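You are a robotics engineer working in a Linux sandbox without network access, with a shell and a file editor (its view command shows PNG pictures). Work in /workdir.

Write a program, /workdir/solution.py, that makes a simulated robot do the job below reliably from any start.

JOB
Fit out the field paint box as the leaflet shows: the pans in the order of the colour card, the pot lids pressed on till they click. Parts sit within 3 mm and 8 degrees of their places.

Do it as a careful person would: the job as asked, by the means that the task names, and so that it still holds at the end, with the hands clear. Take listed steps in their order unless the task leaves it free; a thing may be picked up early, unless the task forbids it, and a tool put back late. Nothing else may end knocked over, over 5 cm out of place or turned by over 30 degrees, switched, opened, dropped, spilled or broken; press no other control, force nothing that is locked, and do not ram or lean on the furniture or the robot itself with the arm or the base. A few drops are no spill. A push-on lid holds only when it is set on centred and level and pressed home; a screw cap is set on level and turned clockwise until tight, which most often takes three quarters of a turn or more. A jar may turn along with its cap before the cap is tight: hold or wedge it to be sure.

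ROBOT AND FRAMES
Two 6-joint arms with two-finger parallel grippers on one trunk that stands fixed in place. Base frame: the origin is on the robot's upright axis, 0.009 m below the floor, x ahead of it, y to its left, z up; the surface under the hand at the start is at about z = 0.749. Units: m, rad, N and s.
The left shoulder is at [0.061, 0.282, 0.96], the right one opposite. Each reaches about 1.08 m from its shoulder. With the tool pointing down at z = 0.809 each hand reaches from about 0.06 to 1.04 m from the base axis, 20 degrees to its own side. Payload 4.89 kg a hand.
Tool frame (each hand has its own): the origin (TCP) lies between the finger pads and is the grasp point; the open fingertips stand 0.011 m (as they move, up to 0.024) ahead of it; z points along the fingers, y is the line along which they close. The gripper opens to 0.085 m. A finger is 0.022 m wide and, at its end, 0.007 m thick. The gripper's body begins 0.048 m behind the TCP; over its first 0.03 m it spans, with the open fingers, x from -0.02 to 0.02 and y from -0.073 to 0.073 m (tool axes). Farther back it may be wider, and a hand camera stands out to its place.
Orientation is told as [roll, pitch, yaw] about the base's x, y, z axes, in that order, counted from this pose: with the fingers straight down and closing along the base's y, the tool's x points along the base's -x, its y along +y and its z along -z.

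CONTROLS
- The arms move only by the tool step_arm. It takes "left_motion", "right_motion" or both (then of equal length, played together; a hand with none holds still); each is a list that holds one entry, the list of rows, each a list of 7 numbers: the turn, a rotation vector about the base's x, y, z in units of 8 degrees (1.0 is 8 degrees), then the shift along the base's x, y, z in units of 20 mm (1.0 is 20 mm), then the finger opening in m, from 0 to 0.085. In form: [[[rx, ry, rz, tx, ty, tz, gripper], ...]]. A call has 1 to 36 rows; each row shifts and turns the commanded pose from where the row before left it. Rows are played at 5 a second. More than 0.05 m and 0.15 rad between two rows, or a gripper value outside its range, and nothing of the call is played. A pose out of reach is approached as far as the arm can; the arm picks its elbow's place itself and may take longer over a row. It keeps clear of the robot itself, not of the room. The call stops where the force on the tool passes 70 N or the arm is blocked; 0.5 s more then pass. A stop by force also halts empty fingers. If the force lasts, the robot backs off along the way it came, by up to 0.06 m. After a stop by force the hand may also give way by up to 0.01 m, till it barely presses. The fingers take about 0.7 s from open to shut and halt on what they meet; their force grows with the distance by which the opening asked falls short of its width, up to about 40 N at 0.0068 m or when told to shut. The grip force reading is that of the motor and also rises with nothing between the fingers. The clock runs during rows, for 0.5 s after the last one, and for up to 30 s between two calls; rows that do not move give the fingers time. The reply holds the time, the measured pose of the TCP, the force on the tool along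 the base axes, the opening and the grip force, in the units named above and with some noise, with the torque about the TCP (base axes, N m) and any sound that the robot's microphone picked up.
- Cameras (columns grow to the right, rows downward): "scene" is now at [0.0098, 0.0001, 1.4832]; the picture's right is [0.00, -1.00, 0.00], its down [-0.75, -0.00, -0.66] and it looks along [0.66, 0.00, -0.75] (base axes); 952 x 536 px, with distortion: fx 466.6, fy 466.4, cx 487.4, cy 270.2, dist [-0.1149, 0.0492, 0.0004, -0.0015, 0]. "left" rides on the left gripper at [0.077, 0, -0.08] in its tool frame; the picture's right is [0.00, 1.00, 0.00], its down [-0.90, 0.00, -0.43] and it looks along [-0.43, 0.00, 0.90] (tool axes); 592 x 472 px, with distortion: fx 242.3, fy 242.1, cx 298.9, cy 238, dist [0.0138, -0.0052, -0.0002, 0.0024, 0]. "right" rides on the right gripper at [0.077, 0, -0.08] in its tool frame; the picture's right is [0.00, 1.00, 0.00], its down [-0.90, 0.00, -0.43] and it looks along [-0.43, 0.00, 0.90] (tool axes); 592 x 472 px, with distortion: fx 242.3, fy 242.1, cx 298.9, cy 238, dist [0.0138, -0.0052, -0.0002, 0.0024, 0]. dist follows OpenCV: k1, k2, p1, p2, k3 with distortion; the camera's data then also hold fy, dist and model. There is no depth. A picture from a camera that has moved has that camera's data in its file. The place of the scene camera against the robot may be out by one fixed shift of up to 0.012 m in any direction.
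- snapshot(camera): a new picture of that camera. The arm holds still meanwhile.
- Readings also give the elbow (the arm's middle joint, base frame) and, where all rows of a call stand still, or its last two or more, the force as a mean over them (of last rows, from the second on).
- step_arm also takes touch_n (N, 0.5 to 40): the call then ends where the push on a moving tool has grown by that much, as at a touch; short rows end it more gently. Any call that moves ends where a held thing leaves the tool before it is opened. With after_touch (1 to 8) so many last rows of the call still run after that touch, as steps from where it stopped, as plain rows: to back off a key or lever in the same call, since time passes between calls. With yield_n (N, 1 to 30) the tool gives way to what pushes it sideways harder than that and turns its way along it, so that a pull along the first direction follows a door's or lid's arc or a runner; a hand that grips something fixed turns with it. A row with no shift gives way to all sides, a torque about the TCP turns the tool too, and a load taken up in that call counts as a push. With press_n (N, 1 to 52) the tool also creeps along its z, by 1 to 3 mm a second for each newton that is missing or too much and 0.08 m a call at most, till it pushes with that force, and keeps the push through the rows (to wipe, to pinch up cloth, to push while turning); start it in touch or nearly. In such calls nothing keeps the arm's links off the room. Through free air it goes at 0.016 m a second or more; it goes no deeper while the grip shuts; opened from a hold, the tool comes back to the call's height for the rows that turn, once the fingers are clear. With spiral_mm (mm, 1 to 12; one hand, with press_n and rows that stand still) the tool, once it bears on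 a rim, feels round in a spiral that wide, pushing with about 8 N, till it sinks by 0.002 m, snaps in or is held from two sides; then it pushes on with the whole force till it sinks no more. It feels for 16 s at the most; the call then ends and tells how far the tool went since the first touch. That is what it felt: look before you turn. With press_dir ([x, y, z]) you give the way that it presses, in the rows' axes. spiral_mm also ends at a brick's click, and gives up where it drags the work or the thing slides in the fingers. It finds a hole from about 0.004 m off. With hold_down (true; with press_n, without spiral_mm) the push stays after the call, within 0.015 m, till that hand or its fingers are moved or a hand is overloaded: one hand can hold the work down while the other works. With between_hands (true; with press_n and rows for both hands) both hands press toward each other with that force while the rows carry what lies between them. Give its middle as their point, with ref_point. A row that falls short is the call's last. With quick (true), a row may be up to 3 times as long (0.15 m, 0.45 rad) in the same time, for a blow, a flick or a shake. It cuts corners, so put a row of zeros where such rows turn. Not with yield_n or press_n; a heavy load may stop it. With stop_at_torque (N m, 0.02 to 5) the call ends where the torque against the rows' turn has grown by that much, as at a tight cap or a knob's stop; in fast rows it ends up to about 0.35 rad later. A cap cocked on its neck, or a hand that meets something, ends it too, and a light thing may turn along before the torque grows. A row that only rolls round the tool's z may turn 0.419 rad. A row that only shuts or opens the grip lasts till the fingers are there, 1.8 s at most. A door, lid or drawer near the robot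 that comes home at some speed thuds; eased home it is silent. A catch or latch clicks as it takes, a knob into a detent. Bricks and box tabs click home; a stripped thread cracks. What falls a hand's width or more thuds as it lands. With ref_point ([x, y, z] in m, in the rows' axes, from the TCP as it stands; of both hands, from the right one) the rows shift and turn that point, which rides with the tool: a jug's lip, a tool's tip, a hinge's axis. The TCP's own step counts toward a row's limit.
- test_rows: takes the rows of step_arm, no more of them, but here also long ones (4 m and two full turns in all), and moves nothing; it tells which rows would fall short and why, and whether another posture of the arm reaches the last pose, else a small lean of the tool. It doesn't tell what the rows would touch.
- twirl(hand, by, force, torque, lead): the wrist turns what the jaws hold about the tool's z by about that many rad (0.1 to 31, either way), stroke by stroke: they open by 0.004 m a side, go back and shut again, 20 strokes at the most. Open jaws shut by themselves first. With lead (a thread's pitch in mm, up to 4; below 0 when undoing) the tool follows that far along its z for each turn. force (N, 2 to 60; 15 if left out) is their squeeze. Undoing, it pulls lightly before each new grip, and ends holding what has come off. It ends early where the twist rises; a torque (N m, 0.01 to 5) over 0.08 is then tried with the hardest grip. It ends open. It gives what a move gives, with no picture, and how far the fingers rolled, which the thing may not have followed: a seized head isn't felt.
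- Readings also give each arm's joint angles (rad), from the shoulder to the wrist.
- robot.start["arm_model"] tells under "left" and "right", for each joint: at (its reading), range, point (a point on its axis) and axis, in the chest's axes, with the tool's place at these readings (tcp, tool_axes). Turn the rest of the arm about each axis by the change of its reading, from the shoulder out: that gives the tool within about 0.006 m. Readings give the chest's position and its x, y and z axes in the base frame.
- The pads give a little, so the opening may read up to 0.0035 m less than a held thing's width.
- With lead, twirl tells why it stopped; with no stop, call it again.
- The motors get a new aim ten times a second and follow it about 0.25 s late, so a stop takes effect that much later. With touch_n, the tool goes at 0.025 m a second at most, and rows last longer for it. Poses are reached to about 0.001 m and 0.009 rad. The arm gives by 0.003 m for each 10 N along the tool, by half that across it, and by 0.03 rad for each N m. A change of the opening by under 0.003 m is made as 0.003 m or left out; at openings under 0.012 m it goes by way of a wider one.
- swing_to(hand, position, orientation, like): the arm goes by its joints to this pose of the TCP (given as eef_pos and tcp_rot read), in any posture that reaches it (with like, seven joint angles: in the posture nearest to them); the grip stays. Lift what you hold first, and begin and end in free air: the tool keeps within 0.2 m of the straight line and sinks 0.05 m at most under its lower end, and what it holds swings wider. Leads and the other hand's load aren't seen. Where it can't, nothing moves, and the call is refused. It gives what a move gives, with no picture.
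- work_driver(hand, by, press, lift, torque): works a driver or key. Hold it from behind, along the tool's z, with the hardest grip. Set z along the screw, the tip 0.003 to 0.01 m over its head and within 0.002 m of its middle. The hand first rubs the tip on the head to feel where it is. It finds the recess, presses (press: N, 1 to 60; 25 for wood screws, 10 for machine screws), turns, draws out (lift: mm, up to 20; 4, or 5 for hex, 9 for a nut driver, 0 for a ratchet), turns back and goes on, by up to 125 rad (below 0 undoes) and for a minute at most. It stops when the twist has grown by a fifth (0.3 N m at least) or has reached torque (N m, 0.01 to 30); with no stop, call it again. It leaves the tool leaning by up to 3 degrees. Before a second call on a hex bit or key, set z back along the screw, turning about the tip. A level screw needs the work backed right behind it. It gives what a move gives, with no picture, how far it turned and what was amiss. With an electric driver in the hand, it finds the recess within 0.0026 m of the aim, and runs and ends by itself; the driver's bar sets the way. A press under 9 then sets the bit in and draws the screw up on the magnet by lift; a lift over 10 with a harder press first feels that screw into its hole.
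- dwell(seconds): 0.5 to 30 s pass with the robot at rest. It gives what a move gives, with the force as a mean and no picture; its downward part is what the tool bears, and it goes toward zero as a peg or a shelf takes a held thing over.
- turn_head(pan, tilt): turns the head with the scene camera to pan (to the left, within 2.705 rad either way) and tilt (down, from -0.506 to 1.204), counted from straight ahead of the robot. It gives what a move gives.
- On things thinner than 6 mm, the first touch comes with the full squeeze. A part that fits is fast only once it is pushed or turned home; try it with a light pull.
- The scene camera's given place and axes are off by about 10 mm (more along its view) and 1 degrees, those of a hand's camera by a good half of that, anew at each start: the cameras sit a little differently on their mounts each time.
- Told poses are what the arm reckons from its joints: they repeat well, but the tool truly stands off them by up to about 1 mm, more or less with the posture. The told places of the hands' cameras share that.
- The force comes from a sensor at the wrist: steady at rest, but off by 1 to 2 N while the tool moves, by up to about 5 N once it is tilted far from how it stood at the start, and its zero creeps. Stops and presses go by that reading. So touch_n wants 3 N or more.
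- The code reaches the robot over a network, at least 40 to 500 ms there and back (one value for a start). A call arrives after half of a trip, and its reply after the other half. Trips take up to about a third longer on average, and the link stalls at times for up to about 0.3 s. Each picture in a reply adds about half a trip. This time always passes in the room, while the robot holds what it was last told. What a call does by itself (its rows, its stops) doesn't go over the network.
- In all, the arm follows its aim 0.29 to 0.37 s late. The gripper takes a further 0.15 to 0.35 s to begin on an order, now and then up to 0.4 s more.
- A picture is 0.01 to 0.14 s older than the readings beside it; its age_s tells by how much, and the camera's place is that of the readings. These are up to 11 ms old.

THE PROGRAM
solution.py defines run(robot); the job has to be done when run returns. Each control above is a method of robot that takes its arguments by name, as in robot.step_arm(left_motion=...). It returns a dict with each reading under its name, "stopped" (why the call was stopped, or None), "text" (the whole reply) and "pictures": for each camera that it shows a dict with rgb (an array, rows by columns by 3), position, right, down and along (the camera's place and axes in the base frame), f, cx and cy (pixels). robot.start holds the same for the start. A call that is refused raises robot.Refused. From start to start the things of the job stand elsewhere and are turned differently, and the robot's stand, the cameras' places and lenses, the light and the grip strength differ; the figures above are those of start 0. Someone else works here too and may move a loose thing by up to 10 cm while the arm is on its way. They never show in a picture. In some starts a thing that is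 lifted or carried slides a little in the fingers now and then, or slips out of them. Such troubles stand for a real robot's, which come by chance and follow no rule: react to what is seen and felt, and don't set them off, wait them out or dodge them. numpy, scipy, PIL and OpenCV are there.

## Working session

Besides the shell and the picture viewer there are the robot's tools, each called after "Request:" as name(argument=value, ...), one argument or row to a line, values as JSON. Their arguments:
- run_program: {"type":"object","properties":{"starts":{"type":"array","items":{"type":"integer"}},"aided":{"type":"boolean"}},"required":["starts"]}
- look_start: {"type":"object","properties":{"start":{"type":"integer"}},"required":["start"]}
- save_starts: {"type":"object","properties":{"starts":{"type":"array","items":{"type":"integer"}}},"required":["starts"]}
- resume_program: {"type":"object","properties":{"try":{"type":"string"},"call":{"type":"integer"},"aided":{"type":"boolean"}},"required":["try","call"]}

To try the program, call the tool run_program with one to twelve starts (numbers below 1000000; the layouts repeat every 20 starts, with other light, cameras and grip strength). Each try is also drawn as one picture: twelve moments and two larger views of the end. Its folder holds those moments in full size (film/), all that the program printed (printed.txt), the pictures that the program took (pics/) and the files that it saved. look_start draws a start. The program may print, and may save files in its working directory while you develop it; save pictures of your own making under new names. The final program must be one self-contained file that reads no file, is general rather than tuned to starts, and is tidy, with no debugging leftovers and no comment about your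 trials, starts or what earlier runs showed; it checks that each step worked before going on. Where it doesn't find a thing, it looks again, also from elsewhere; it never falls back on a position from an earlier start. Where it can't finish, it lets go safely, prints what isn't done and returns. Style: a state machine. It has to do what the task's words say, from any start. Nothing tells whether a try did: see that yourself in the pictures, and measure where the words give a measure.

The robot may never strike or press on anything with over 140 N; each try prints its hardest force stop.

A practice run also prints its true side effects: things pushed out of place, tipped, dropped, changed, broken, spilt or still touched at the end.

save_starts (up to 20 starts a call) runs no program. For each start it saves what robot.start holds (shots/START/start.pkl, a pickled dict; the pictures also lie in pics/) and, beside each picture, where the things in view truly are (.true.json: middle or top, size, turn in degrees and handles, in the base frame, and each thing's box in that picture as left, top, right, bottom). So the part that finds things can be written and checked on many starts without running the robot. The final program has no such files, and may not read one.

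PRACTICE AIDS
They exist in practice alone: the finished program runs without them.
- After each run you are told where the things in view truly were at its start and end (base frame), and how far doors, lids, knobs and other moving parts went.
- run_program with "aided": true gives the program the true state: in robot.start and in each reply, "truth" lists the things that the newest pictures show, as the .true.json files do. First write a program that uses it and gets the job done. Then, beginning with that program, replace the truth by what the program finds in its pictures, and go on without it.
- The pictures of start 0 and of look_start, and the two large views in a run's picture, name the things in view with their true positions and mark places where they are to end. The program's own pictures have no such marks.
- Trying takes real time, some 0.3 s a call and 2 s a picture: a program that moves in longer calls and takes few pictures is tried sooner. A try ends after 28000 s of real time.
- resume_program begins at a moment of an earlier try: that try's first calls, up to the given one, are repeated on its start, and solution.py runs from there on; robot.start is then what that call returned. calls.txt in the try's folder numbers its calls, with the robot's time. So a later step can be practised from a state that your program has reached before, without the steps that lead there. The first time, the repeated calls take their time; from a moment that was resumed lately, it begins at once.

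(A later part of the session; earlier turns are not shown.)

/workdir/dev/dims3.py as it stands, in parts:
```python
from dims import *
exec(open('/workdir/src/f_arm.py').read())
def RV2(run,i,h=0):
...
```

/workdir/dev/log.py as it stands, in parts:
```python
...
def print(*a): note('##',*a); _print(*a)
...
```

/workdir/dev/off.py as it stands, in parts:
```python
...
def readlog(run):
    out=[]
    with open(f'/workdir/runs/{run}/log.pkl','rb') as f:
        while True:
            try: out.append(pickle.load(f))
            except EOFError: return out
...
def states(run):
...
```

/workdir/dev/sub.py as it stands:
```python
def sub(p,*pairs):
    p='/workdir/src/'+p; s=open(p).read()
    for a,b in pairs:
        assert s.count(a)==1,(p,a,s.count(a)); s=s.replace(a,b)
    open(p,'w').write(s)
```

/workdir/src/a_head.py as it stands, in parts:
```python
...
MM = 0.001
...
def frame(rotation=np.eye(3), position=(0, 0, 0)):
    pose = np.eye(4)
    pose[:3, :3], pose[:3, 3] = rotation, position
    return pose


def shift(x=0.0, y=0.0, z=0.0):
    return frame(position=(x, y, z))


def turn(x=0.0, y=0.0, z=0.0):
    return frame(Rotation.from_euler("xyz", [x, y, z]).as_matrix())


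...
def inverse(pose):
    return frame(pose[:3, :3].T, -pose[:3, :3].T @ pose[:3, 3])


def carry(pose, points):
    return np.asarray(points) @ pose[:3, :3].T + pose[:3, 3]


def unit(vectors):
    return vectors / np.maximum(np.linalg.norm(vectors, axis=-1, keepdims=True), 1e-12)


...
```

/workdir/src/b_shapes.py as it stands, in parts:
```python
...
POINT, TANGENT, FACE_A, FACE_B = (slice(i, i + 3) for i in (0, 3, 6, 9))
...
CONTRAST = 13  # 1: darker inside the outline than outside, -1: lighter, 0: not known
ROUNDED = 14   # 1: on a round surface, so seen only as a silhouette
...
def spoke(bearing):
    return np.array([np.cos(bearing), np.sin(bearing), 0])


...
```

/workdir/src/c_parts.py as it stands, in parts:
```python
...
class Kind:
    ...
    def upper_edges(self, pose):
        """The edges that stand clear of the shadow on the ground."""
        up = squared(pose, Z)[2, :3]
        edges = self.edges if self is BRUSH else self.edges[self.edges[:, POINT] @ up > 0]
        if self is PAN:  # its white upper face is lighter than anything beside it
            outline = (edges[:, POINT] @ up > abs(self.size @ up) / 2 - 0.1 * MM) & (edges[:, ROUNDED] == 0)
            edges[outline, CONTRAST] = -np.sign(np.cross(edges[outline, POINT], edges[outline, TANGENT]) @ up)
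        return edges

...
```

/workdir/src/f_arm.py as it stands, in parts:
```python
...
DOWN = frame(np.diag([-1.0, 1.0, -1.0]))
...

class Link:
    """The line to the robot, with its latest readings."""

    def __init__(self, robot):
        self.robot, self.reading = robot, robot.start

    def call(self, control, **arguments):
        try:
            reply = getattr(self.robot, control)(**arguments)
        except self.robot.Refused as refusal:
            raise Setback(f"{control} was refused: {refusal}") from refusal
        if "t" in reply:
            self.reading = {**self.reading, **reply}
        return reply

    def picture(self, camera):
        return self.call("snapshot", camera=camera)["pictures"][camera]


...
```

View /workdir/runs/012_start8/film.png

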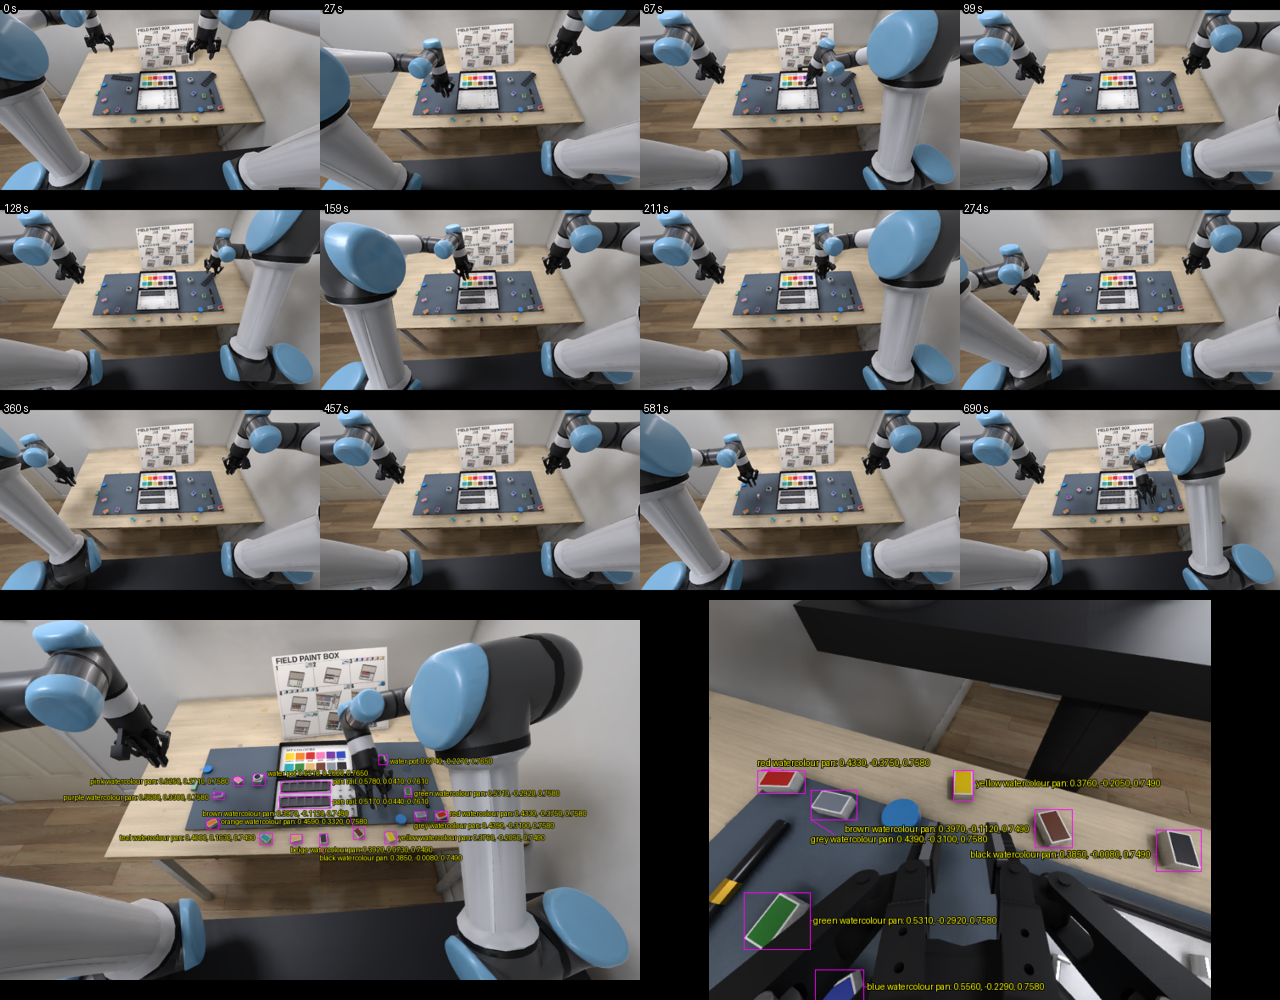

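```bash
cd /workdir/dev && python3 - <<'EOF'
from sub import sub
sub('c_parts.py',('''            outline = (edges[:, POINT] @ up > abs(self.size @ up) / 2 - 0.1 * MM) & (edges[:, ROUNDED] == 0)
''','''            outline = edges[:, POINT] @ up > abs(self.size @ up) / 2 - 0.1 * MM
            outline &= (edges[:, ROUNDED] == 0) & (edges[:, CONTRAST] <= 0)
'''))
sub('f_arm.py',('''class Link:''','''def forearm_end(tool, side):
    """Where the forearm joins the wrist. It runs on the outer side of the hand."""
    wrist = carry(tool, -0.242 * Z)
    span = wrist[:2] - (0.06, 0.42 * side)
    ahead = spoke(np.arctan2(span[1], span[0]) + side * np.arcsin(min(1, 0.134 / np.linalg.norm(span))))
    left = np.cross(Z, ahead)
    return wrist + 0.1 * unit(np.cross(left, tool[:3, 2])) + 0.127 * side * left


class Link:'''))
EOF
cat > t8.py <<'EOF'
from off import *
for run in ('012_start8','012_start2','012_start11'):
    L=readlog(run); st=list(states(run).values())[-1]; I=inverse(st['mat'])
    E=[(n,carry(I,forearm_end(shift(*r['right_eef_pos'])@turn(*r['right_tcp_rot'])@DOWN,-1))*1000,(r.get('stopped') or '')[:20]) for n,(name,kw,r) in enumerate(L) if isinstance(r,dict) and 'right_elbow' in r]
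    for e in sorted(E,key=lambda e:e[1][1])[:5]: print(e)
m=L[0][2]['arm_model']
for h,s in (('left',1),('right',-1)): print(forearm_end(frame(np.array(m[h]['tool_axes']).T,m[h]['tcp']),s)*1000,m[h]['point'][4])
EOF
python3 t8.py; grep -v found ../runs/012_start11/notes.txt | cut -c1-120; grep -v found ../runs/012_start2/notes.txt | cut -c1-120 | head -22
```

```text
(243, array([  55.71, -584.85,  374.6 ]), '')
(242, array([  55.62, -584.77,  374.6 ]), 'stopped in row 5 (ri')
(385, array([  11.78, -576.08,  367.86]), '')
(384, array([  12.07, -575.6 ,  367.89]), 'stopped in row 4 (ri')
(168, array([  61.7 , -545.35,  369.82]), '')
(248, array([  48.36, -583.54,  389.11]), '')
(390, array([   4.05, -583.24,  382.9 ]), 'stopped in row 4 (ri')
(247, array([  48.25, -583.21,  389.1 ]), 'stopped in row 5 (ri')
(391, array([   3.65, -583.18,  382.88]), '')
(169, array([  53.27, -534.71,  382.56]), '')
(384, array([  10.72, -584.74,  379.92]), '')
(383, array([  10.41, -584.65,  379.91]), 'stopped in row 4 (ri')
(241, array([  55.44, -584.37,  386.6 ]), 'stopped in row 5 (ri')
(242, array([  55.44, -584.37,  386.6 ]), '')
(167, array([  64.28, -551.72,  382.32]), '')
[452.3  498.42 371.43] [0.4523, 0.4984, 0.3715]
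[ 493.87 -267.55  320.67] [0.4939, -0.2675, 0.3207]
36 calibrated 0.16 [543.20 64.05 764.42] 4.16
70 calibrated 0.15 [543.91 64.03 764.18] 4.13
72 plan far rail left 0.34 yaw -83.81 lean 0.00  0
74 pre 0.94 [-0.15 -0.07 -0.02] 0.13
76 gripped -0.10 16.80 [0.20 0.10 0.30] [0.03 0.23 -0.88]
80 in hand 0.91 [-0.18 0.10 -0.29 -0.04 -0.09 -0.08]
80 seat 0.99 [-0.69 -0.01 0.26] -0.01
82 lowered [-0.34 0.31 -0.13] [-0.10 0.00 1.20] stopped in row 12 (left hand): the force on the tool changed by as much 
85 seat 0.99 [-0.67 -0.06 0.26] -0.00
85 check 0.94 [0.16 0.48 -0.36 0.12 -0.27 0.04]
87 plan near rail right 0.08 yaw -58.63 lean 0.00  0
89 pre 0.93 [0.37 -0.01 -0.02] 0.16
91 gripped 0.20 17.10 [-0.10 -0.30 1.30] [-0.70 -0.26 0.02]
95 in hand 0.92 [0.21 0.03 -0.17 -0.03 -0.07 0.14]
95 seat 1.00 [-0.34 -0.17 0.14] 0.02
97 lowered [-0.30 0.28 -0.42] [0.20 -0.20 1.10] stopped in row 13 (right hand): the force on the tool changed by as much
100 seat 1.00 [-0.11 -0.03 0.13] -0.00
100 check 0.95 [-0.10 0.41 -0.51 -0.01 -0.19 -0.17]
241 ## SURVEY: the right arm stopped in row 5 (right hand): the arm was blocked (forearm on something outside); the comm
383 ## SURVEY: the right arm stopped in row 4 (right hand): the arm was blocked (forearm on something outside); the comm
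391 paint [[0.04 115.31] [1.00 27.83]] [90.00 90.00]
393 plan pan 1 of the card left 12.84 yaw 19.87 lean 0.00 aside 0
395 pre 0.95 [-0.11 -0.04 0.01] 0.22
397 gripped 0.10 17.20 [-0.10 0.60 0.80] [-0.02 0.00 -0.55]
400 in hand 0.75 [-0.26 -0.28 0.21 -0.00 -0.44 -0.14]
402 lowered [-0.44 0.55 0.36] [-0.80 0.30 0.20] stopped in row 10 (left hand): the force on the tool changed by as much 
410 aside 1.00 [-0.53 -0.08 0.39]
416 paint [[0.84 103.42] [0.07 104.35]] [90.00 90.00]
418 plan pan 1 of the card left 7.68 yaw -90.14 lean 55.00 aside 0
420 pre 0.98 [0.06 -0.73 -0.00] 0.22
422 gripped 0.10 20.90 [0.50 -0.80 2.20] [-0.14 -0.61 -0.64]
425 in hand 0.82 [-1.30 -0.07 0.90 -0.02 -0.36 0.11]
427 lowered [0.87 0.17 0.76] [0.50 -0.80 2.00] stopped in row 11 (left hand): the force on the tool changed by as much a
435 aside 0.43 [0.53 -0.42 1.16]
435 ## SET_ASIDE: the pan did not stay as it was put down
454 paint [[1.00 101.19] [0.36 105.85]] [90.00 90.00]
456 plan pan 1 of the card left 7.61 yaw 102.94 lean 55.00 aside 0
458 pre 0.94 [-0.20 0.01 0.01] 0.16
460 gripped 0.10 16.80 [-0.50 -0.20 0.80] [0.31 -0.31 0.77]
463 in hand 0.87 [-1.03 0.17 0.68 0.02 -0.54 0.13]
465 lowered [-0.12 0.44 0.91] [-0.40 -1.00 1.70] stopped in row 9 (left hand): the force on the tool changed by as much 
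473 aside 0.49 [-0.74 -0.43 1.13]
473 ## SET_ASIDE: the pan did not stay as it was put down
481 ## cut
481 ## real 660 cpu 278
37 calibrated 0.21 [591.98 -101.37 761.41] -6.33
71 calibrated 0.28 [591.98 -101.34 761.89] -6.34
73 plan far rail left 0.00 yaw -15.06 lean 0.00  0
75 pre 0.91 [0.36 0.18 -0.09] 0.15
77 gripped -0.30 23.20 [-0.90 0.00 1.00] [-0.22 0.01 0.69]
81 in hand 0.94 [-0.13 0.34 0.09 -0.07 -0.14 -0.07]
81 seat 0.99 [-0.19 0.04 -0.77] -0.02
83 lowered [-0.18 -0.11 -0.55] [-0.40 -0.40 1.20] stopped in row 13 (left hand): the force on the tool changed by as muc
86 seat 0.99 [0.08 0.09 -0.31] -0.02
86 check 0.92 [-0.32 -0.31 -0.34 0.14 0.30 0.18]
88 plan near rail right 0.00 yaw -5.43 lean 0.00  0
90 pre 0.92 [-0.01 0.28 -0.20] 0.19
92 gripped 0.10 21.80 [-0.10 -0.10 0.30] [0.10 0.00 -0.01]
96 in hand 0.92 [0.22 -0.00 -0.37 -0.03 -0.06 0.12]
96 seat 1.00 [0.17 -0.45 0.09] 0.06
98 lowered [0.13 0.24 -0.25] [-0.10 -0.20 0.20] stopped in row 12 (right hand): the force on the tool changed by as much
101 seat 1.00 [0.33 0.09 0.00] -0.02
101 check 0.88 [-0.15 -0.11 -0.32 0.13 0.10 0.30]
247 ## SURVEY: the right arm stopped in row 5 (right hand): the arm was blocked (forearm on something outside); the comm
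390 ## SURVEY: the right arm stopped in row 4 (right hand): the arm was blocked (forearm on something outside); the comm
394 plan pan 1 of the card left 15.54 yaw 80.35 lean 55.00 aside 0
396 pre 0.65 [0.54 2.29 0.03] 0.29
```

```bash
cd /workdir && ls && wc -l src/*.py dev/*.py && cat build.sh && cat src/a_head.py src/b_shapes.py src/c_parts.py
```

```text
build.sh
dev
pics
runs
shots
solution.py
src
start0
tmp
    86 src/a_head.py
    72 src/b_shapes.py
   115 src/c_parts.py
   176 src/d_view.py
    55 src/e_find.py
   226 src/e_room.py
   158 src/f_arm.py
    98 src/g_plan.py
   410 src/h_job.py
    79 dev/ba.py
    19 dev/cam.py
    36 dev/dims.py
    19 dev/dims2.py
    17 dev/dims3.py
    11 dev/hm.py
    49 dev/log.py
    69 dev/off.py
    13 dev/r2.py
    12 dev/r3.py
    33 dev/rect.py
     5 dev/sub.py
     6 dev/t1.py
    11 dev/t10.py
     6 dev/t2.py
    18 dev/t3.py
    16 dev/t4.py
     6 dev/t5.py
    30 dev/t6.py
    20 dev/t7.py
    17 dev/t7b.py
     7 dev/t8.py
    19 dev/t9.py
     9 dev/v.py
    35 dev/x1.py
    25 dev/x2.py
    36 dev/xlib.py
  2019 total
#!/bin/bash
# dev build: build.sh [maxcalls];  final: build.sh final
cd /workdir
if [ "$1" = final ]; then cat src/[a-z]_*.py | grep -v 'note("' > solution.py
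else (cat src/[a-z]_*.py dev/log.py; echo "_MAXCALLS=${1:-1500}") > solution.py; fi
python3 -c "import ast;ast.parse(open('/workdir/solution.py').read())"; wc -l solution.py
"""Fits out the field paint box as its leaflet shows."""

import itertools
from collections import Counter
from copy import copy
from dataclasses import dataclass, field
from enum import Enum, auto
from functools import cache, cached_property

import cv2
import numpy as np
from scipy.optimize import least_squares, linear_sum_assignment
from scipy.spatial.transform import Rotation

MM = 0.001
DEG = np.pi / 180
X, Y, Z = np.eye(3)


# ---------------------------------------------------------------- poses (4 x 4 matrices)

def frame(rotation=np.eye(3), position=(0, 0, 0)):
    pose = np.eye(4)
    pose[:3, :3], pose[:3, 3] = rotation, position
    return pose


def shift(x=0.0, y=0.0, z=0.0):
    return frame(position=(x, y, z))


def turn(x=0.0, y=0.0, z=0.0):
    return frame(Rotation.from_euler("xyz", [x, y, z]).as_matrix())


def twist(step):
    """The pose for a shift and a rotation vector, six numbers in all."""
    return frame(Rotation.from_rotvec(step[3:]).as_matrix(), step[:3])


def untwist(pose):
    return np.r_[pose[:3, 3], Rotation.from_matrix(pose[:3, :3]).as_rotvec()]


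def inverse(pose):
    return frame(pose[:3, :3].T, -pose[:3, :3].T @ pose[:3, 3])


def carry(pose, points):
    return np.asarray(points) @ pose[:3, :3].T + pose[:3, 3]


def unit(vectors):
    return vectors / np.maximum(np.linalg.norm(vectors, axis=-1, keepdims=True), 1e-12)


def distance(a, b):
    return float(np.linalg.norm(a[:3, 3] - b[:3, 3]))


def angle(a, b):
    return float(np.arccos(np.clip((np.trace(a[:3, :3].T @ b[:3, :3]) - 1) / 2, -1, 1)))


def tilt(pose):
    return float(np.arccos(np.clip(pose[2, 2], -1, 1)))


def heading(pose):
    """The yaw of a pose, taken from its y axis."""
    return float(np.arctan2(-pose[0, 1], pose[1, 1]))


def squared(pose, direction):
    """The pose, turned about its origin till its nearest axis lies along direction."""
    along = direction @ pose[:3, :3]
    k = np.argmax(abs(along))
    cross = np.cross(pose[:3, k] * np.sign(along[k]), direction)
    swing = Rotation.from_rotvec(unit(cross) * np.arcsin(np.linalg.norm(cross)))
    return frame(swing.as_matrix() @ pose[:3, :3], pose[:3, 3])


def corners(low, high):
    return np.array(list(itertools.product(*zip(low, high))), float)


# ---------------------------------------------------------------- edge models
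# An edge model is a table with one row for each sample point of an edge. The columns:
POINT, TANGENT, FACE_A, FACE_B = (slice(i, i + 3) for i in (0, 3, 6, 9))
LENGTH = 12    # of the piece of edge that the point stands for
CONTRAST = 13  # 1: darker inside the outline than outside, -1: lighter, 0: not known
ROUNDED = 14   # 1: on a round surface, so seen only as a silhouette


def line(start, end, face_a, face_b, contrast=0, rounded=0, spacing=3.0):
    """Samples of a straight edge between two faces. Lengths are given in mm."""
    start, end = np.array(start, float), np.array(end, float)
    length = np.linalg.norm(end - start)
    count = max(1, round(length / spacing) - 1)
    return np.array([np.r_[(start + share * (end - start)) * MM, unit(end - start), face_a, face_b,
                           length / count * MM, contrast, rounded]
                     for share in np.arange(1, count + 1) / (count + 1)])


def rectangle(centre, size_x, size_y, contrast=0, spacing=3.0):
    """An outline drawn on a face that looks up."""
    points = centre + np.array([[1, 1, 0], [-1, 1, 0], [-1, -1, 0], [1, -1, 0]]) * [size_x, size_y, 0] / 2
    return np.vstack([line(points[i - 1], points[i], Z, Z, contrast, spacing=spacing) for i in range(4)])


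def block(size, foot=(0, 0), centre=(0, 0, 0), contrast=0, spacing=3.0):
    """A block whose foot may be chamfered, by (width, height)."""
    half, edges = np.array(size) / 2, []
    for out in (X, Y, -X, -Y):
        along = np.cross(Z, out)
        top, knee, sole = ([centre + (out + end * along) * (half - inset) + z * Z for end in (-1, 1)]
                           for inset, z in ((0, half[2]), (0, foot[1] - half[2]), (foot[0], -half[2])))
        edges += [line(*top, Z, out, contrast, spacing=spacing), line(top[1], knee[1], out, along, spacing=spacing)]
        slope = unit(out * foot[1] - Z * foot[0]) if any(foot) else out
        edges += [line(*sole, slope, -Z, spacing=spacing), line(*knee, out, slope, rounded=1, spacing=spacing)]
    return np.vstack(edges)


def spoke(bearing):
    return np.array([np.cos(bearing), np.sin(bearing), 0])


def circle(diameter, z, face=Z, contrast=0):
    """A cylinder's rim, or with a contrast the mouth of a hole."""
    count = round(diameter)
    return np.array([np.r_[(out * diameter / 2 + z * Z) * MM, np.cross(Z, out), face, face if contrast else out,
                           np.pi * diameter / count * MM, contrast, 0]
                     for out in map(spoke, np.arange(count) * 2 * np.pi / count)])


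def barrel(diameter, low, high, facets=24, contrast=0):
    """The silhouette of a cylinder's side."""
    half = np.pi / facets
    return np.vstack([line(spoke(b) * diameter / 2 + low * Z, spoke(b) * diameter / 2 + high * Z,
                           spoke(b - half), spoke(b + half), contrast, rounded=1)
                      for b in np.arange(facets) * 2 * half])


def laid_along_y(edges):
    edges = edges.copy()
    for columns in (POINT, TANGENT, FACE_A, FACE_B):
        edges[:, columns] = np.roll(edges[:, columns], -1, axis=1)
    return edges


def facing(edges, eye):
    """Which samples are seen from eye, a point (or several) in the model's frame."""
    sight = unit(eye[..., None, :] - edges[:, POINT])
    a, b = (sight * edges[:, FACE_A]).sum(-1), (sight * edges[:, FACE_B]).sum(-1)
    front, back = np.maximum(a, b), np.minimum(a, b)
    return (front > 0) & ((back <= 0) | (back > 0.12) & (edges[:, ROUNDED] == 0))


# ---------------------------------------------------------------- the box and its parts (sizes in mm)
# The box's frame lies in the middle of the tray's floor, with x toward the open lid.

PATCHES = np.array([(167.3 + 27.32 * row, 1.0 + 37.22 * (2.5 - column), -1.6)
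                    for row in (1, -1) for column in range(6)])
CARD_EDGES = np.vstack([rectangle(patch, 35.3, 32.7, contrast=1, spacing=8) for patch in PATCHES])
FLOOR_EDGES = np.vstack([line(-inward * half - along * reach, -inward * half + along * reach, inward, inward, spacing=8)
                         for axis, half, along, reach in ((X, 77.3, Y, 120), (Y, 128.3, X, 70))
                         for inward in (axis, -axis)])
BOX_EDGES = np.vstack([CARD_EDGES, FLOOR_EDGES])
BOX = (-84, -135, -6.3), (253, 135, 10)
BOX_SLABS = [((-84, -135, -9), (253, 135, 0)), ((-84, 128, -9), (253, 135, 10)), ((-84, -135, -9), (253, -128, 10)),
             ((-84, -135, -9), (-77, 135, 10)), ((77, -135, -9), (92, 135, 10)), ((246, -135, -9), (253, 135, 10))]

MAT_ON_BOX = shift(80 * MM, 0, -6.3 * MM)
MAT = (-180, -410, -9), (180, 410, 0)
MAT_TINT = np.array([0.42, 0.48, 0.52])
TABLE = (-262, -700, -50), (600, 700, -9)


class Kind:
    """What one kind of part is like. Its frame lies in its middle, and the fingers close along its x."""

    def __init__(self, name, size, edges, skin, tint, bite, period=180, rests=((0, 0),)):
        self.name, self.size, self.edges = name, np.array(size) * MM, np.vstack(edges)
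        self.skin, self.tint = np.array(skin) * MM, tint  # where its colour shows, and that colour
        self.bite = bite * MM                             # how far down its sides the fingers go
        self.period = period * DEG                        # the turn about z after which it looks the same
        self.rests = [turn(x * DEG, y * DEG) for x, y in rests]
        self.corners = corners(-self.size / 2, self.size / 2)

    def depth(self, pose):
        """How far the part reaches below its middle."""
        return -float((self.edges[:, POINT] @ pose[2, :3]).min())

    def upper_edges(self, pose):
        """The edges that stand clear of the shadow on the ground."""
        up = squared(pose, Z)[2, :3]
        edges = self.edges if self is BRUSH else self.edges[self.edges[:, POINT] @ up > 0]
        if self is PAN:  # its white upper face is lighter than anything beside it
            outline = edges[:, POINT] @ up > abs(self.size @ up) / 2 - 0.1 * MM
            outline &= (edges[:, ROUNDED] == 0) & (edges[:, CONTRAST] <= 0)
            edges[outline, CONTRAST] = -np.sign(np.cross(edges[outline, POINT], edges[outline, TANGENT]) @ up)
        return edges

    def twin(self, pose, like):
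        """Of the poses in which the part looks the same, the one nearest to like."""
        if self is BRUSH:
            up = like[:3, 2] @ pose[:3, :3]
            pose = pose @ turn(y=np.arctan2(up[0], up[2]))
        local = inverse(pose) @ like
        yaw = np.arctan2(local[1, 0] - local[0, 1], local[0, 0] + local[1, 1])
        return pose @ turn(z=round(yaw / self.period) * self.period)

    def settled(self, pose):
        """The pose without a tilt that is too slight to be true."""
        if self is BRUSH:
            pose = self.twin(pose, np.eye(4))
        level = squared(pose, Z)
        return level if abs(self.corners @ (pose - level)[2, :3]).max() < 1.5 * MM else pose

    def top_edges(self, pose):
        edges = self.upper_edges(pose)
        return edges[facing(edges, squared(pose, Z)[2, :3] + 0.01)]


def ring(diameter, z):
    return np.array([spoke(bearing) * diameter / 2 + z * Z for bearing in np.arange(12) * np.pi / 6])


ANY_FACE = ((0, 0), (180, 0), (90, 0), (-90, 0), (0, 90), (0, -90))
POCKETS = [np.array([0, 26 * (2.5 - i), 4]) for i in range(6)]
RAIL = Kind("rail", (37, 160, 8),
            [block((37, 160, 8), spacing=5)] + [rectangle(pocket, 31.1, 20.1, 1, 5) for pocket in POCKETS],
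            [(0, y, 4) for y in range(-52, 53, 26)], (0.40, 0.43, 0.43), bite=6)
PAN = Kind("pan", (30, 19, 14), [block((30, 19, 14), (1.2, 3.5), contrast=-1), rectangle((0, 0, 7), 27.3, 16.2, 1)],
           ring(9, 7), None, bite=7, rests=ANY_FACE)
POT = Kind("pot", (32, 32, 28),
           [block((32, 32, 21), (1.2, 3), (0, 0, -3.5)), circle(27, 14), circle(20.5, 14, contrast=1)],
           ring(23.7, 14), (1.10, 1.15, 1.10), bite=17, period=90, rests=ANY_FACE[:4])
LID = Kind("lid", (33, 33, 11), [circle(33, 5.5), circle(33, -5.5, -Z), circle(27, -5.5, -Z, 1), barrel(33, -5, 5)],
           ring(20, 5.5), (0.36, 0.72, 0.99), bite=8.5, period=1, rests=ANY_FACE[:4])
BRUSH = Kind("brush", (11, 122, 11),
             [laid_along_y(edges) for edges in
              (circle(9, -61, -Z), barrel(10.8, -58, -9, 12, 1), circle(11, -8, -Z), barrel(11, -8, 8, 12),
               circle(11, 8), barrel(10.8, 9, 58, 12, 1), circle(9, 61))],
             [(0, y, 0) for y in (-2, -1, 0, 1, 2)], (0.73, 0.57, 0.14), bite=9)
ERASER = Kind("eraser", (38, 20, 14), [block((38, 19.8, 14), (1.2, 3))], ring(10, 3), (0.71, 0.93, 0.79),
              bite=7, rests=ANY_FACE[:4])
KINDS = (RAIL, BRUSH, POT, LID, ERASER, PAN)


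@dataclass(eq=False)
class Seat:
    """A part's place: on the part in the carrier's seat, or else on the tray's floor."""
    name: str
    kind: Kind
    middle: tuple
    carrier: "Seat" = None
    patch: int = None
    yaw: float = 0.0

    @property
    def offset(self):
        return shift(*np.multiply(self.middle, MM)) @ turn(z=self.yaw)


RAILS = [Seat("far rail", RAIL, (45.3, 33.8, 4)), Seat("near rail", RAIL, (-15.7, 33.8, 4))]
PANS = [Seat(f"pan {i + 1} of the card", PAN, POCKETS[i % 6] + 2.5 * Z, RAILS[i // 6], i) for i in range(12)]
POTS = [Seat("far pot", POT, (45.3, -96, 14)), Seat("near pot", POT, (-15.7, -96, 14))]
LIDS = [Seat(f"lid of the {pot.name}", LID, (0, 0, 12.7), pot) for pot in POTS]
SEATS = RAILS + PANS + POTS + LIDS + [Seat("brush", BRUSH, (-60, 34, 8.5)),
                                      Seat("eraser", ERASER, (-60, -96, 7), yaw=-90 * DEG)]
```

```bash
cd /workdir && cat src/d_view.py src/e_find.py
```

```text
# ---------------------------------------------------------------- pictures

def distinctness(slope):
    """0 for the relative slope of wood grain or a soft shadow, 1 for that of a thing's edge."""
    return np.clip((slope - 0.018) / 0.04, 0, 1)


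class View:
    """A picture with the pose and the lens of its camera."""
    DIRECTIONS = 12
    BLACK = 25  # added to brightness in ratios, against the grain in the dark

    def __init__(self, picture, correction=np.eye(4)):
        self.rgb = np.asarray(picture["rgb"], np.float32)
        self.smooth = cv2.GaussianBlur(self.rgb, (0, 0), 0.6)
        axes = np.array([picture["right"], picture["down"], picture["along"]], float).T
        self.told = frame(Rotation.from_matrix(axes).as_matrix(), picture["position"])
        self.pose = self.told @ correction
        self.focal = np.array([picture["f"], picture.get("fy", picture["f"])])
        self.middle = np.array([picture["cx"], picture["cy"]])
        self.lens = np.array(picture.get("dist", np.zeros(5)), float)
        self.whole = np.pad(np.ones(np.subtract(self.rgb.shape[:2], 8), np.uint8), 4)
        self.clear = self.whole  # 1 where nothing is in the way

    @property
    def eye(self):
        return self.pose[:3, 3]

    def project(self, points):
        local = (np.asarray(points) - self.eye) @ self.pose[:3, :3]
        flat = local[..., :2] / np.maximum(local[..., 2:], 1e-3)
        x, y = flat[..., 0], flat[..., 1]
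        k1, k2, p1, p2, k3 = self.lens
        r = np.minimum(x * x + y * y, 3.0)
        radial = 1 + r * (k1 + r * (k2 + r * k3)) + 2 * (p1 * y.clip(-2, 2) + p2 * x.clip(-2, 2))
        return np.stack([x * radial + p2 * r, y * radial + p1 * r], -1) * self.focal + self.middle

    def cast(self, pixels, height):
        """The points at this height that the pixels show."""
        matrix = np.array([[self.focal[0], 0, self.middle[0]], [0, self.focal[1], self.middle[1]], [0, 0, 1]])
        flat = cv2.undistortPoints(np.array(pixels, float).reshape(-1, 1, 2), matrix, self.lens)[:, 0]
        rays = np.c_[flat, np.ones(len(flat))] @ self.pose[:3, :3].T
        return self.eye + rays * (height - self.eye[2]) / rays[:, 2:]

    def masked(self, clear):
        view = copy(self)
        view.clear = clear
        return view

    def unmasked(self):
        return self.masked(self.whole)

    def behind(self, bodies, margin=2):
        """This view without what the convex bodies with these corners hide."""
        clear = self.clear.copy()
        for body in bodies:
            hull = cv2.convexHull(self.project(body).clip(-9999, 9999).round().astype(np.int32))
            cv2.fillConvexPoly(clear, hull, 0)
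            cv2.polylines(clear, [hull], True, 0, 2 * margin + 1)
        return self.masked(clear)

    def shows(self, pixels):
        limit = np.array(self.clear.shape[::-1]) - 1
        index = np.clip(pixels.round(), 0, limit).astype(int)
        return self.clear[index[..., 1], index[..., 0]] > 0

    def sample(self, pixels, image=None):
        pixels = pixels.astype(np.float32)
        return cv2.remap(self.rgb if image is None else image, pixels[..., 0], pixels[..., 1],
                         cv2.INTER_CUBIC, borderMode=cv2.BORDER_REPLICATE)

    def colour(self, points, least):
        """The median colour at these points, or None if too few of them show."""
        pixels = self.project(points)
        seen = self.shows(pixels)
        return np.median(self.sample(pixels[None, seen])[0], axis=0) if seen.sum() >= least else None

    @cached_property
    def nearness(self):
        """For each direction, a map that is 100 on distinct edges across it and falls off beside them."""
        dx, dy = (cv2.Sobel(self.smooth, -1, *order, scale=1 / 8) / (self.smooth + self.BLACK)
                  for order in ((1, 0), (0, 1)))
        channel = np.argmax(dx * dx + dy * dy, axis=2)[..., None]
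        dx, dy = (np.take_along_axis(d, channel, 2)[..., 0] for d in (dx, dy))
        crests = cv2.Canny((dx * 1000).astype(np.int16), (dy * 1000).astype(np.int16), 15, 15, L2gradient=True)
        strength = 100 * distinctness(np.hypot(dx, dy)) * (crests > 0)
        bearing, maps = np.arctan2(dy, dx), []
        for k in range(self.DIRECTIONS):
            layer = (strength * (abs(np.cos(bearing - k * np.pi / self.DIRECTIONS)) > 0.94)).astype(np.uint8)
            for shape in (cv2.MORPH_CROSS, cv2.MORPH_RECT) * 2:
                layer = np.maximum(layer, cv2.subtract(cv2.dilate(layer, cv2.getStructuringElement(shape, (3, 3))), 22))
            maps.append(layer)
        return np.array(maps)

    def trace(self, points, tangents):
        """Where edge samples show: pixels, normals in the picture, and pixels per metre of edge."""
        pixels = self.project(points)
        along = (self.project(points + tangents * 1e-4) - pixels) / 1e-4
        return pixels, unit(along)[..., ::-1] * [-1, 1], np.linalg.norm(along, axis=-1)

    def edges_beside(self, pixels, normals, contrast, reach):
        """How far along each normal the picture has an edge, and how distinct that is."""
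        steps = np.arange(-np.ceil(reach) - 1, np.ceil(reach) + 1.1, 0.5)
        across = pixels[:, None] + normals[:, None] * steps[:, None]
        aside = (normals[:, ::-1] * [1, -1])[:, None]
        strips = [self.sample(across + k * aside, self.smooth) for k in (-1.5, -0.5, 0.5, 1.5)]
        profile = sum(strips) / 4
        slope = profile[:, 2:] - profile[:, :-2]
        slant = (strips[2] + strips[3] - strips[0] - strips[1])[:, 2:-2] / 4
        strength = np.linalg.norm(slope, axis=2)
        before, here, after = strength[:, :-2], strength[:, 1:-1], strength[:, 2:]
        peak = (here >= before) & (here > after) & (here > 1.7 * np.linalg.norm(slant, axis=2))
        peak &= slope[:, 1:-1].sum(2) * contrast[:, None] >= 0
        distinct = peak * distinctness((abs(slope[:, 1:-1]) / (profile[:, 2:-2] + self.BLACK)).max(2))
        place = steps[2:-2] + 0.25 * (before - after) / np.minimum(before - 2 * here + after, -1e-6)
        merit = distinct * np.sqrt(here) * np.exp(-0.7 * (steps[2:-2] / reach) ** 2)
        best = np.arange(len(pixels)), merit.argmax(1)
        return np.where(merit[best] > 0, place[best], 0), distinct[best]


@dataclass
class Match:
    """The samples of a model that a view shows, and the edges found near them."""
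    points: np.ndarray
    pixels: np.ndarray
    normals: np.ndarray
    lengths: np.ndarray
    offsets: np.ndarray
    distinct: np.ndarray

    def misses(self, view, pose):
        """How far, in pixels, the model at this pose lies from the edges that were found."""
        moved = view.project(carry(pose, self.points)) - self.pixels
        return ((moved * self.normals).sum(1) - self.offsets)[self.distinct > 0.1]


def match(edges, pose, view, reach):
    eye = carry(inverse(pose), view.eye)
    edges = edges[facing(edges, eye)]
    a_shows, b_shows = (((eye - edges[:, POINT]) * edges[:, face]).sum(1) > 0 for face in (FACE_A, FACE_B))
    edges[(edges[:, ROUNDED] > 0) & b_shows, CONTRAST] *= -1
    crease = a_shows & b_shows & (edges[:, FACE_A] != edges[:, FACE_B]).any(1)
    edges[crease, LENGTH] *= 0.4  # the light may leave both of its faces equally bright
    pixels, normals, scale = view.trace(carry(pose, edges[:, POINT]), edges[:, TANGENT] @ pose[:3, :3].T)
    seen = view.shows(pixels)
    edges, pixels, normals = edges[seen], pixels[seen], normals[seen]
    found = view.edges_beside(pixels, normals, edges[:, CONTRAST], reach) if seen.any() else np.zeros((2, 0))
    return Match(edges[:, POINT], pixels, normals, scale[seen] * edges[:, LENGTH], *found)


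def fit(edges, guess, views, slack, reaches=(4, 2.5, 1.5, 1.5)):
    """Moves a model onto the edges in the views. slack is the guess's doubt along and about its axes."""
    step = np.zeros(6)
    for reach in reaches:
        pose = guess @ twist(step)
        matches = [(view, match(edges, pose, view, reach)) for view in views]
        trials = [pose] + [guess @ twist(step + nudge) for nudge in np.eye(6) * 1e-5]
        miss, *nudged = [np.concatenate([m.misses(view, trial) for view, m in matches]) for trial in trials]
        jacobian = (np.array(nudged) - miss).T / 1e-5
        prior, change = np.diag(1 / np.square(slack)), np.zeros(6)
        for scale in (reach, reach / 2, reach / 3):
            weight = 1 / (1 + ((miss + jacobian @ change) / scale) ** 2)
            change = -np.linalg.solve(jacobian.T * weight @ jacobian + prior,
                                      jacobian.T * weight @ miss + prior @ step)
        step = step + change
    return guess @ twist(step)


def agreement(edges, pose, views):
    """The share of a model's edges that the views bear out, and those edges' length in pixels."""
    matches = [match(edges, pose, view, 1.5) for view in views]
    total = sum(m.lengths.sum() for m in matches)
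    borne_out = sum(m.lengths * m.distinct @ np.clip(1.8 - abs(m.offsets), 0, 1) for m in matches)
    return float(borne_out / max(total, 1)), float(total)


# ---------------------------------------------------------------- finding the box

def grid(low, high, step):
    """Points (rows along x, columns along y) in the plane z = 0."""
    x, y = np.meshgrid(np.arange(low[0], high[0], step), np.arange(low[1], high[1], step), indexing="ij")
    return np.stack([x, y, 0 * x], -1)


def inside(points, centre, half):
    return (abs(points[..., :2] - np.asarray(centre)[:2]) < half).all(-1)


def spot_box(view, near, span, heights, yaws):
    """Finds the open box by its white tray and its card, within span of the pose near; or gives None."""
    step = 4
    plan = grid((-108, -160), (280, 160), step)
    drawing = np.where(inside(plan, (84, 0), (168, 135)), 0.0, 0.3).astype(np.float32)
    drawing[inside(plan, (0, 0), (77, 128)) | inside(plan, (169, 0), (77, 128))] = 1
    for patch in PATCHES:
        drawing[inside(plan, patch, (18, 16))] = 0.25
    area = grid(plan[0, 0] - span / MM, plan[-1, -1] + span / MM, step) * MM
    whiteness = cv2.GaussianBlur(view.rgb.min(2), (0, 0), 1)
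    best, pose = 0.55, None
    for height, yaw in itertools.product(heights, yaws):
        plane = near @ shift(z=height) @ turn(z=yaw)
        seen = view.sample(view.project(carry(plane, area)), whiteness)
        _, likeness, _, (column, row) = cv2.minMaxLoc(cv2.matchTemplate(seen, drawing, cv2.TM_CCOEFF_NORMED))
        if likeness > best:
            best, pose = likeness, plane @ shift(*area[row, column] - plan[0, 0] * MM)
    if pose is None:
        return None
    pose = fit(BOX_EDGES, pose, [view], [0.02, 0.02, 0.02, 0.01, 0.01, 0.1], (4, 4, 2.5, 1.5))
    return pose if agreement(BOX_EDGES, pose, [view])[0] > 0.6 else None


def calibrate(views, boxes):
    """Finds how a hand camera truly sits from views of the box, each with the box's pose as it shows there.

    Returns the camera's correction, the box's pose, and the typical miss in pixels."""
    matches = [match(BOX_EDGES, box, view, 1.5) for view, box in zip(views, boxes)]
    guess = squared(boxes[0], Z)

    def unpack(values):
        return twist(values[:6] * 1e-3), guess @ shift(*values[6:9] * MM) @ turn(z=values[9] * 1e-3)

    def misses(values):
        correction, box = unpack(values)
        for view in views:
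            view.pose = view.told @ correction
        return np.concatenate([m.misses(view, box) for view, m in zip(views, matches)] + [values[:6] / 10])

    values = least_squares(misses, np.zeros(10), loss="soft_l1", f_scale=0.4).x
    return *unpack(values), float(np.median(abs(misses(values))))
```

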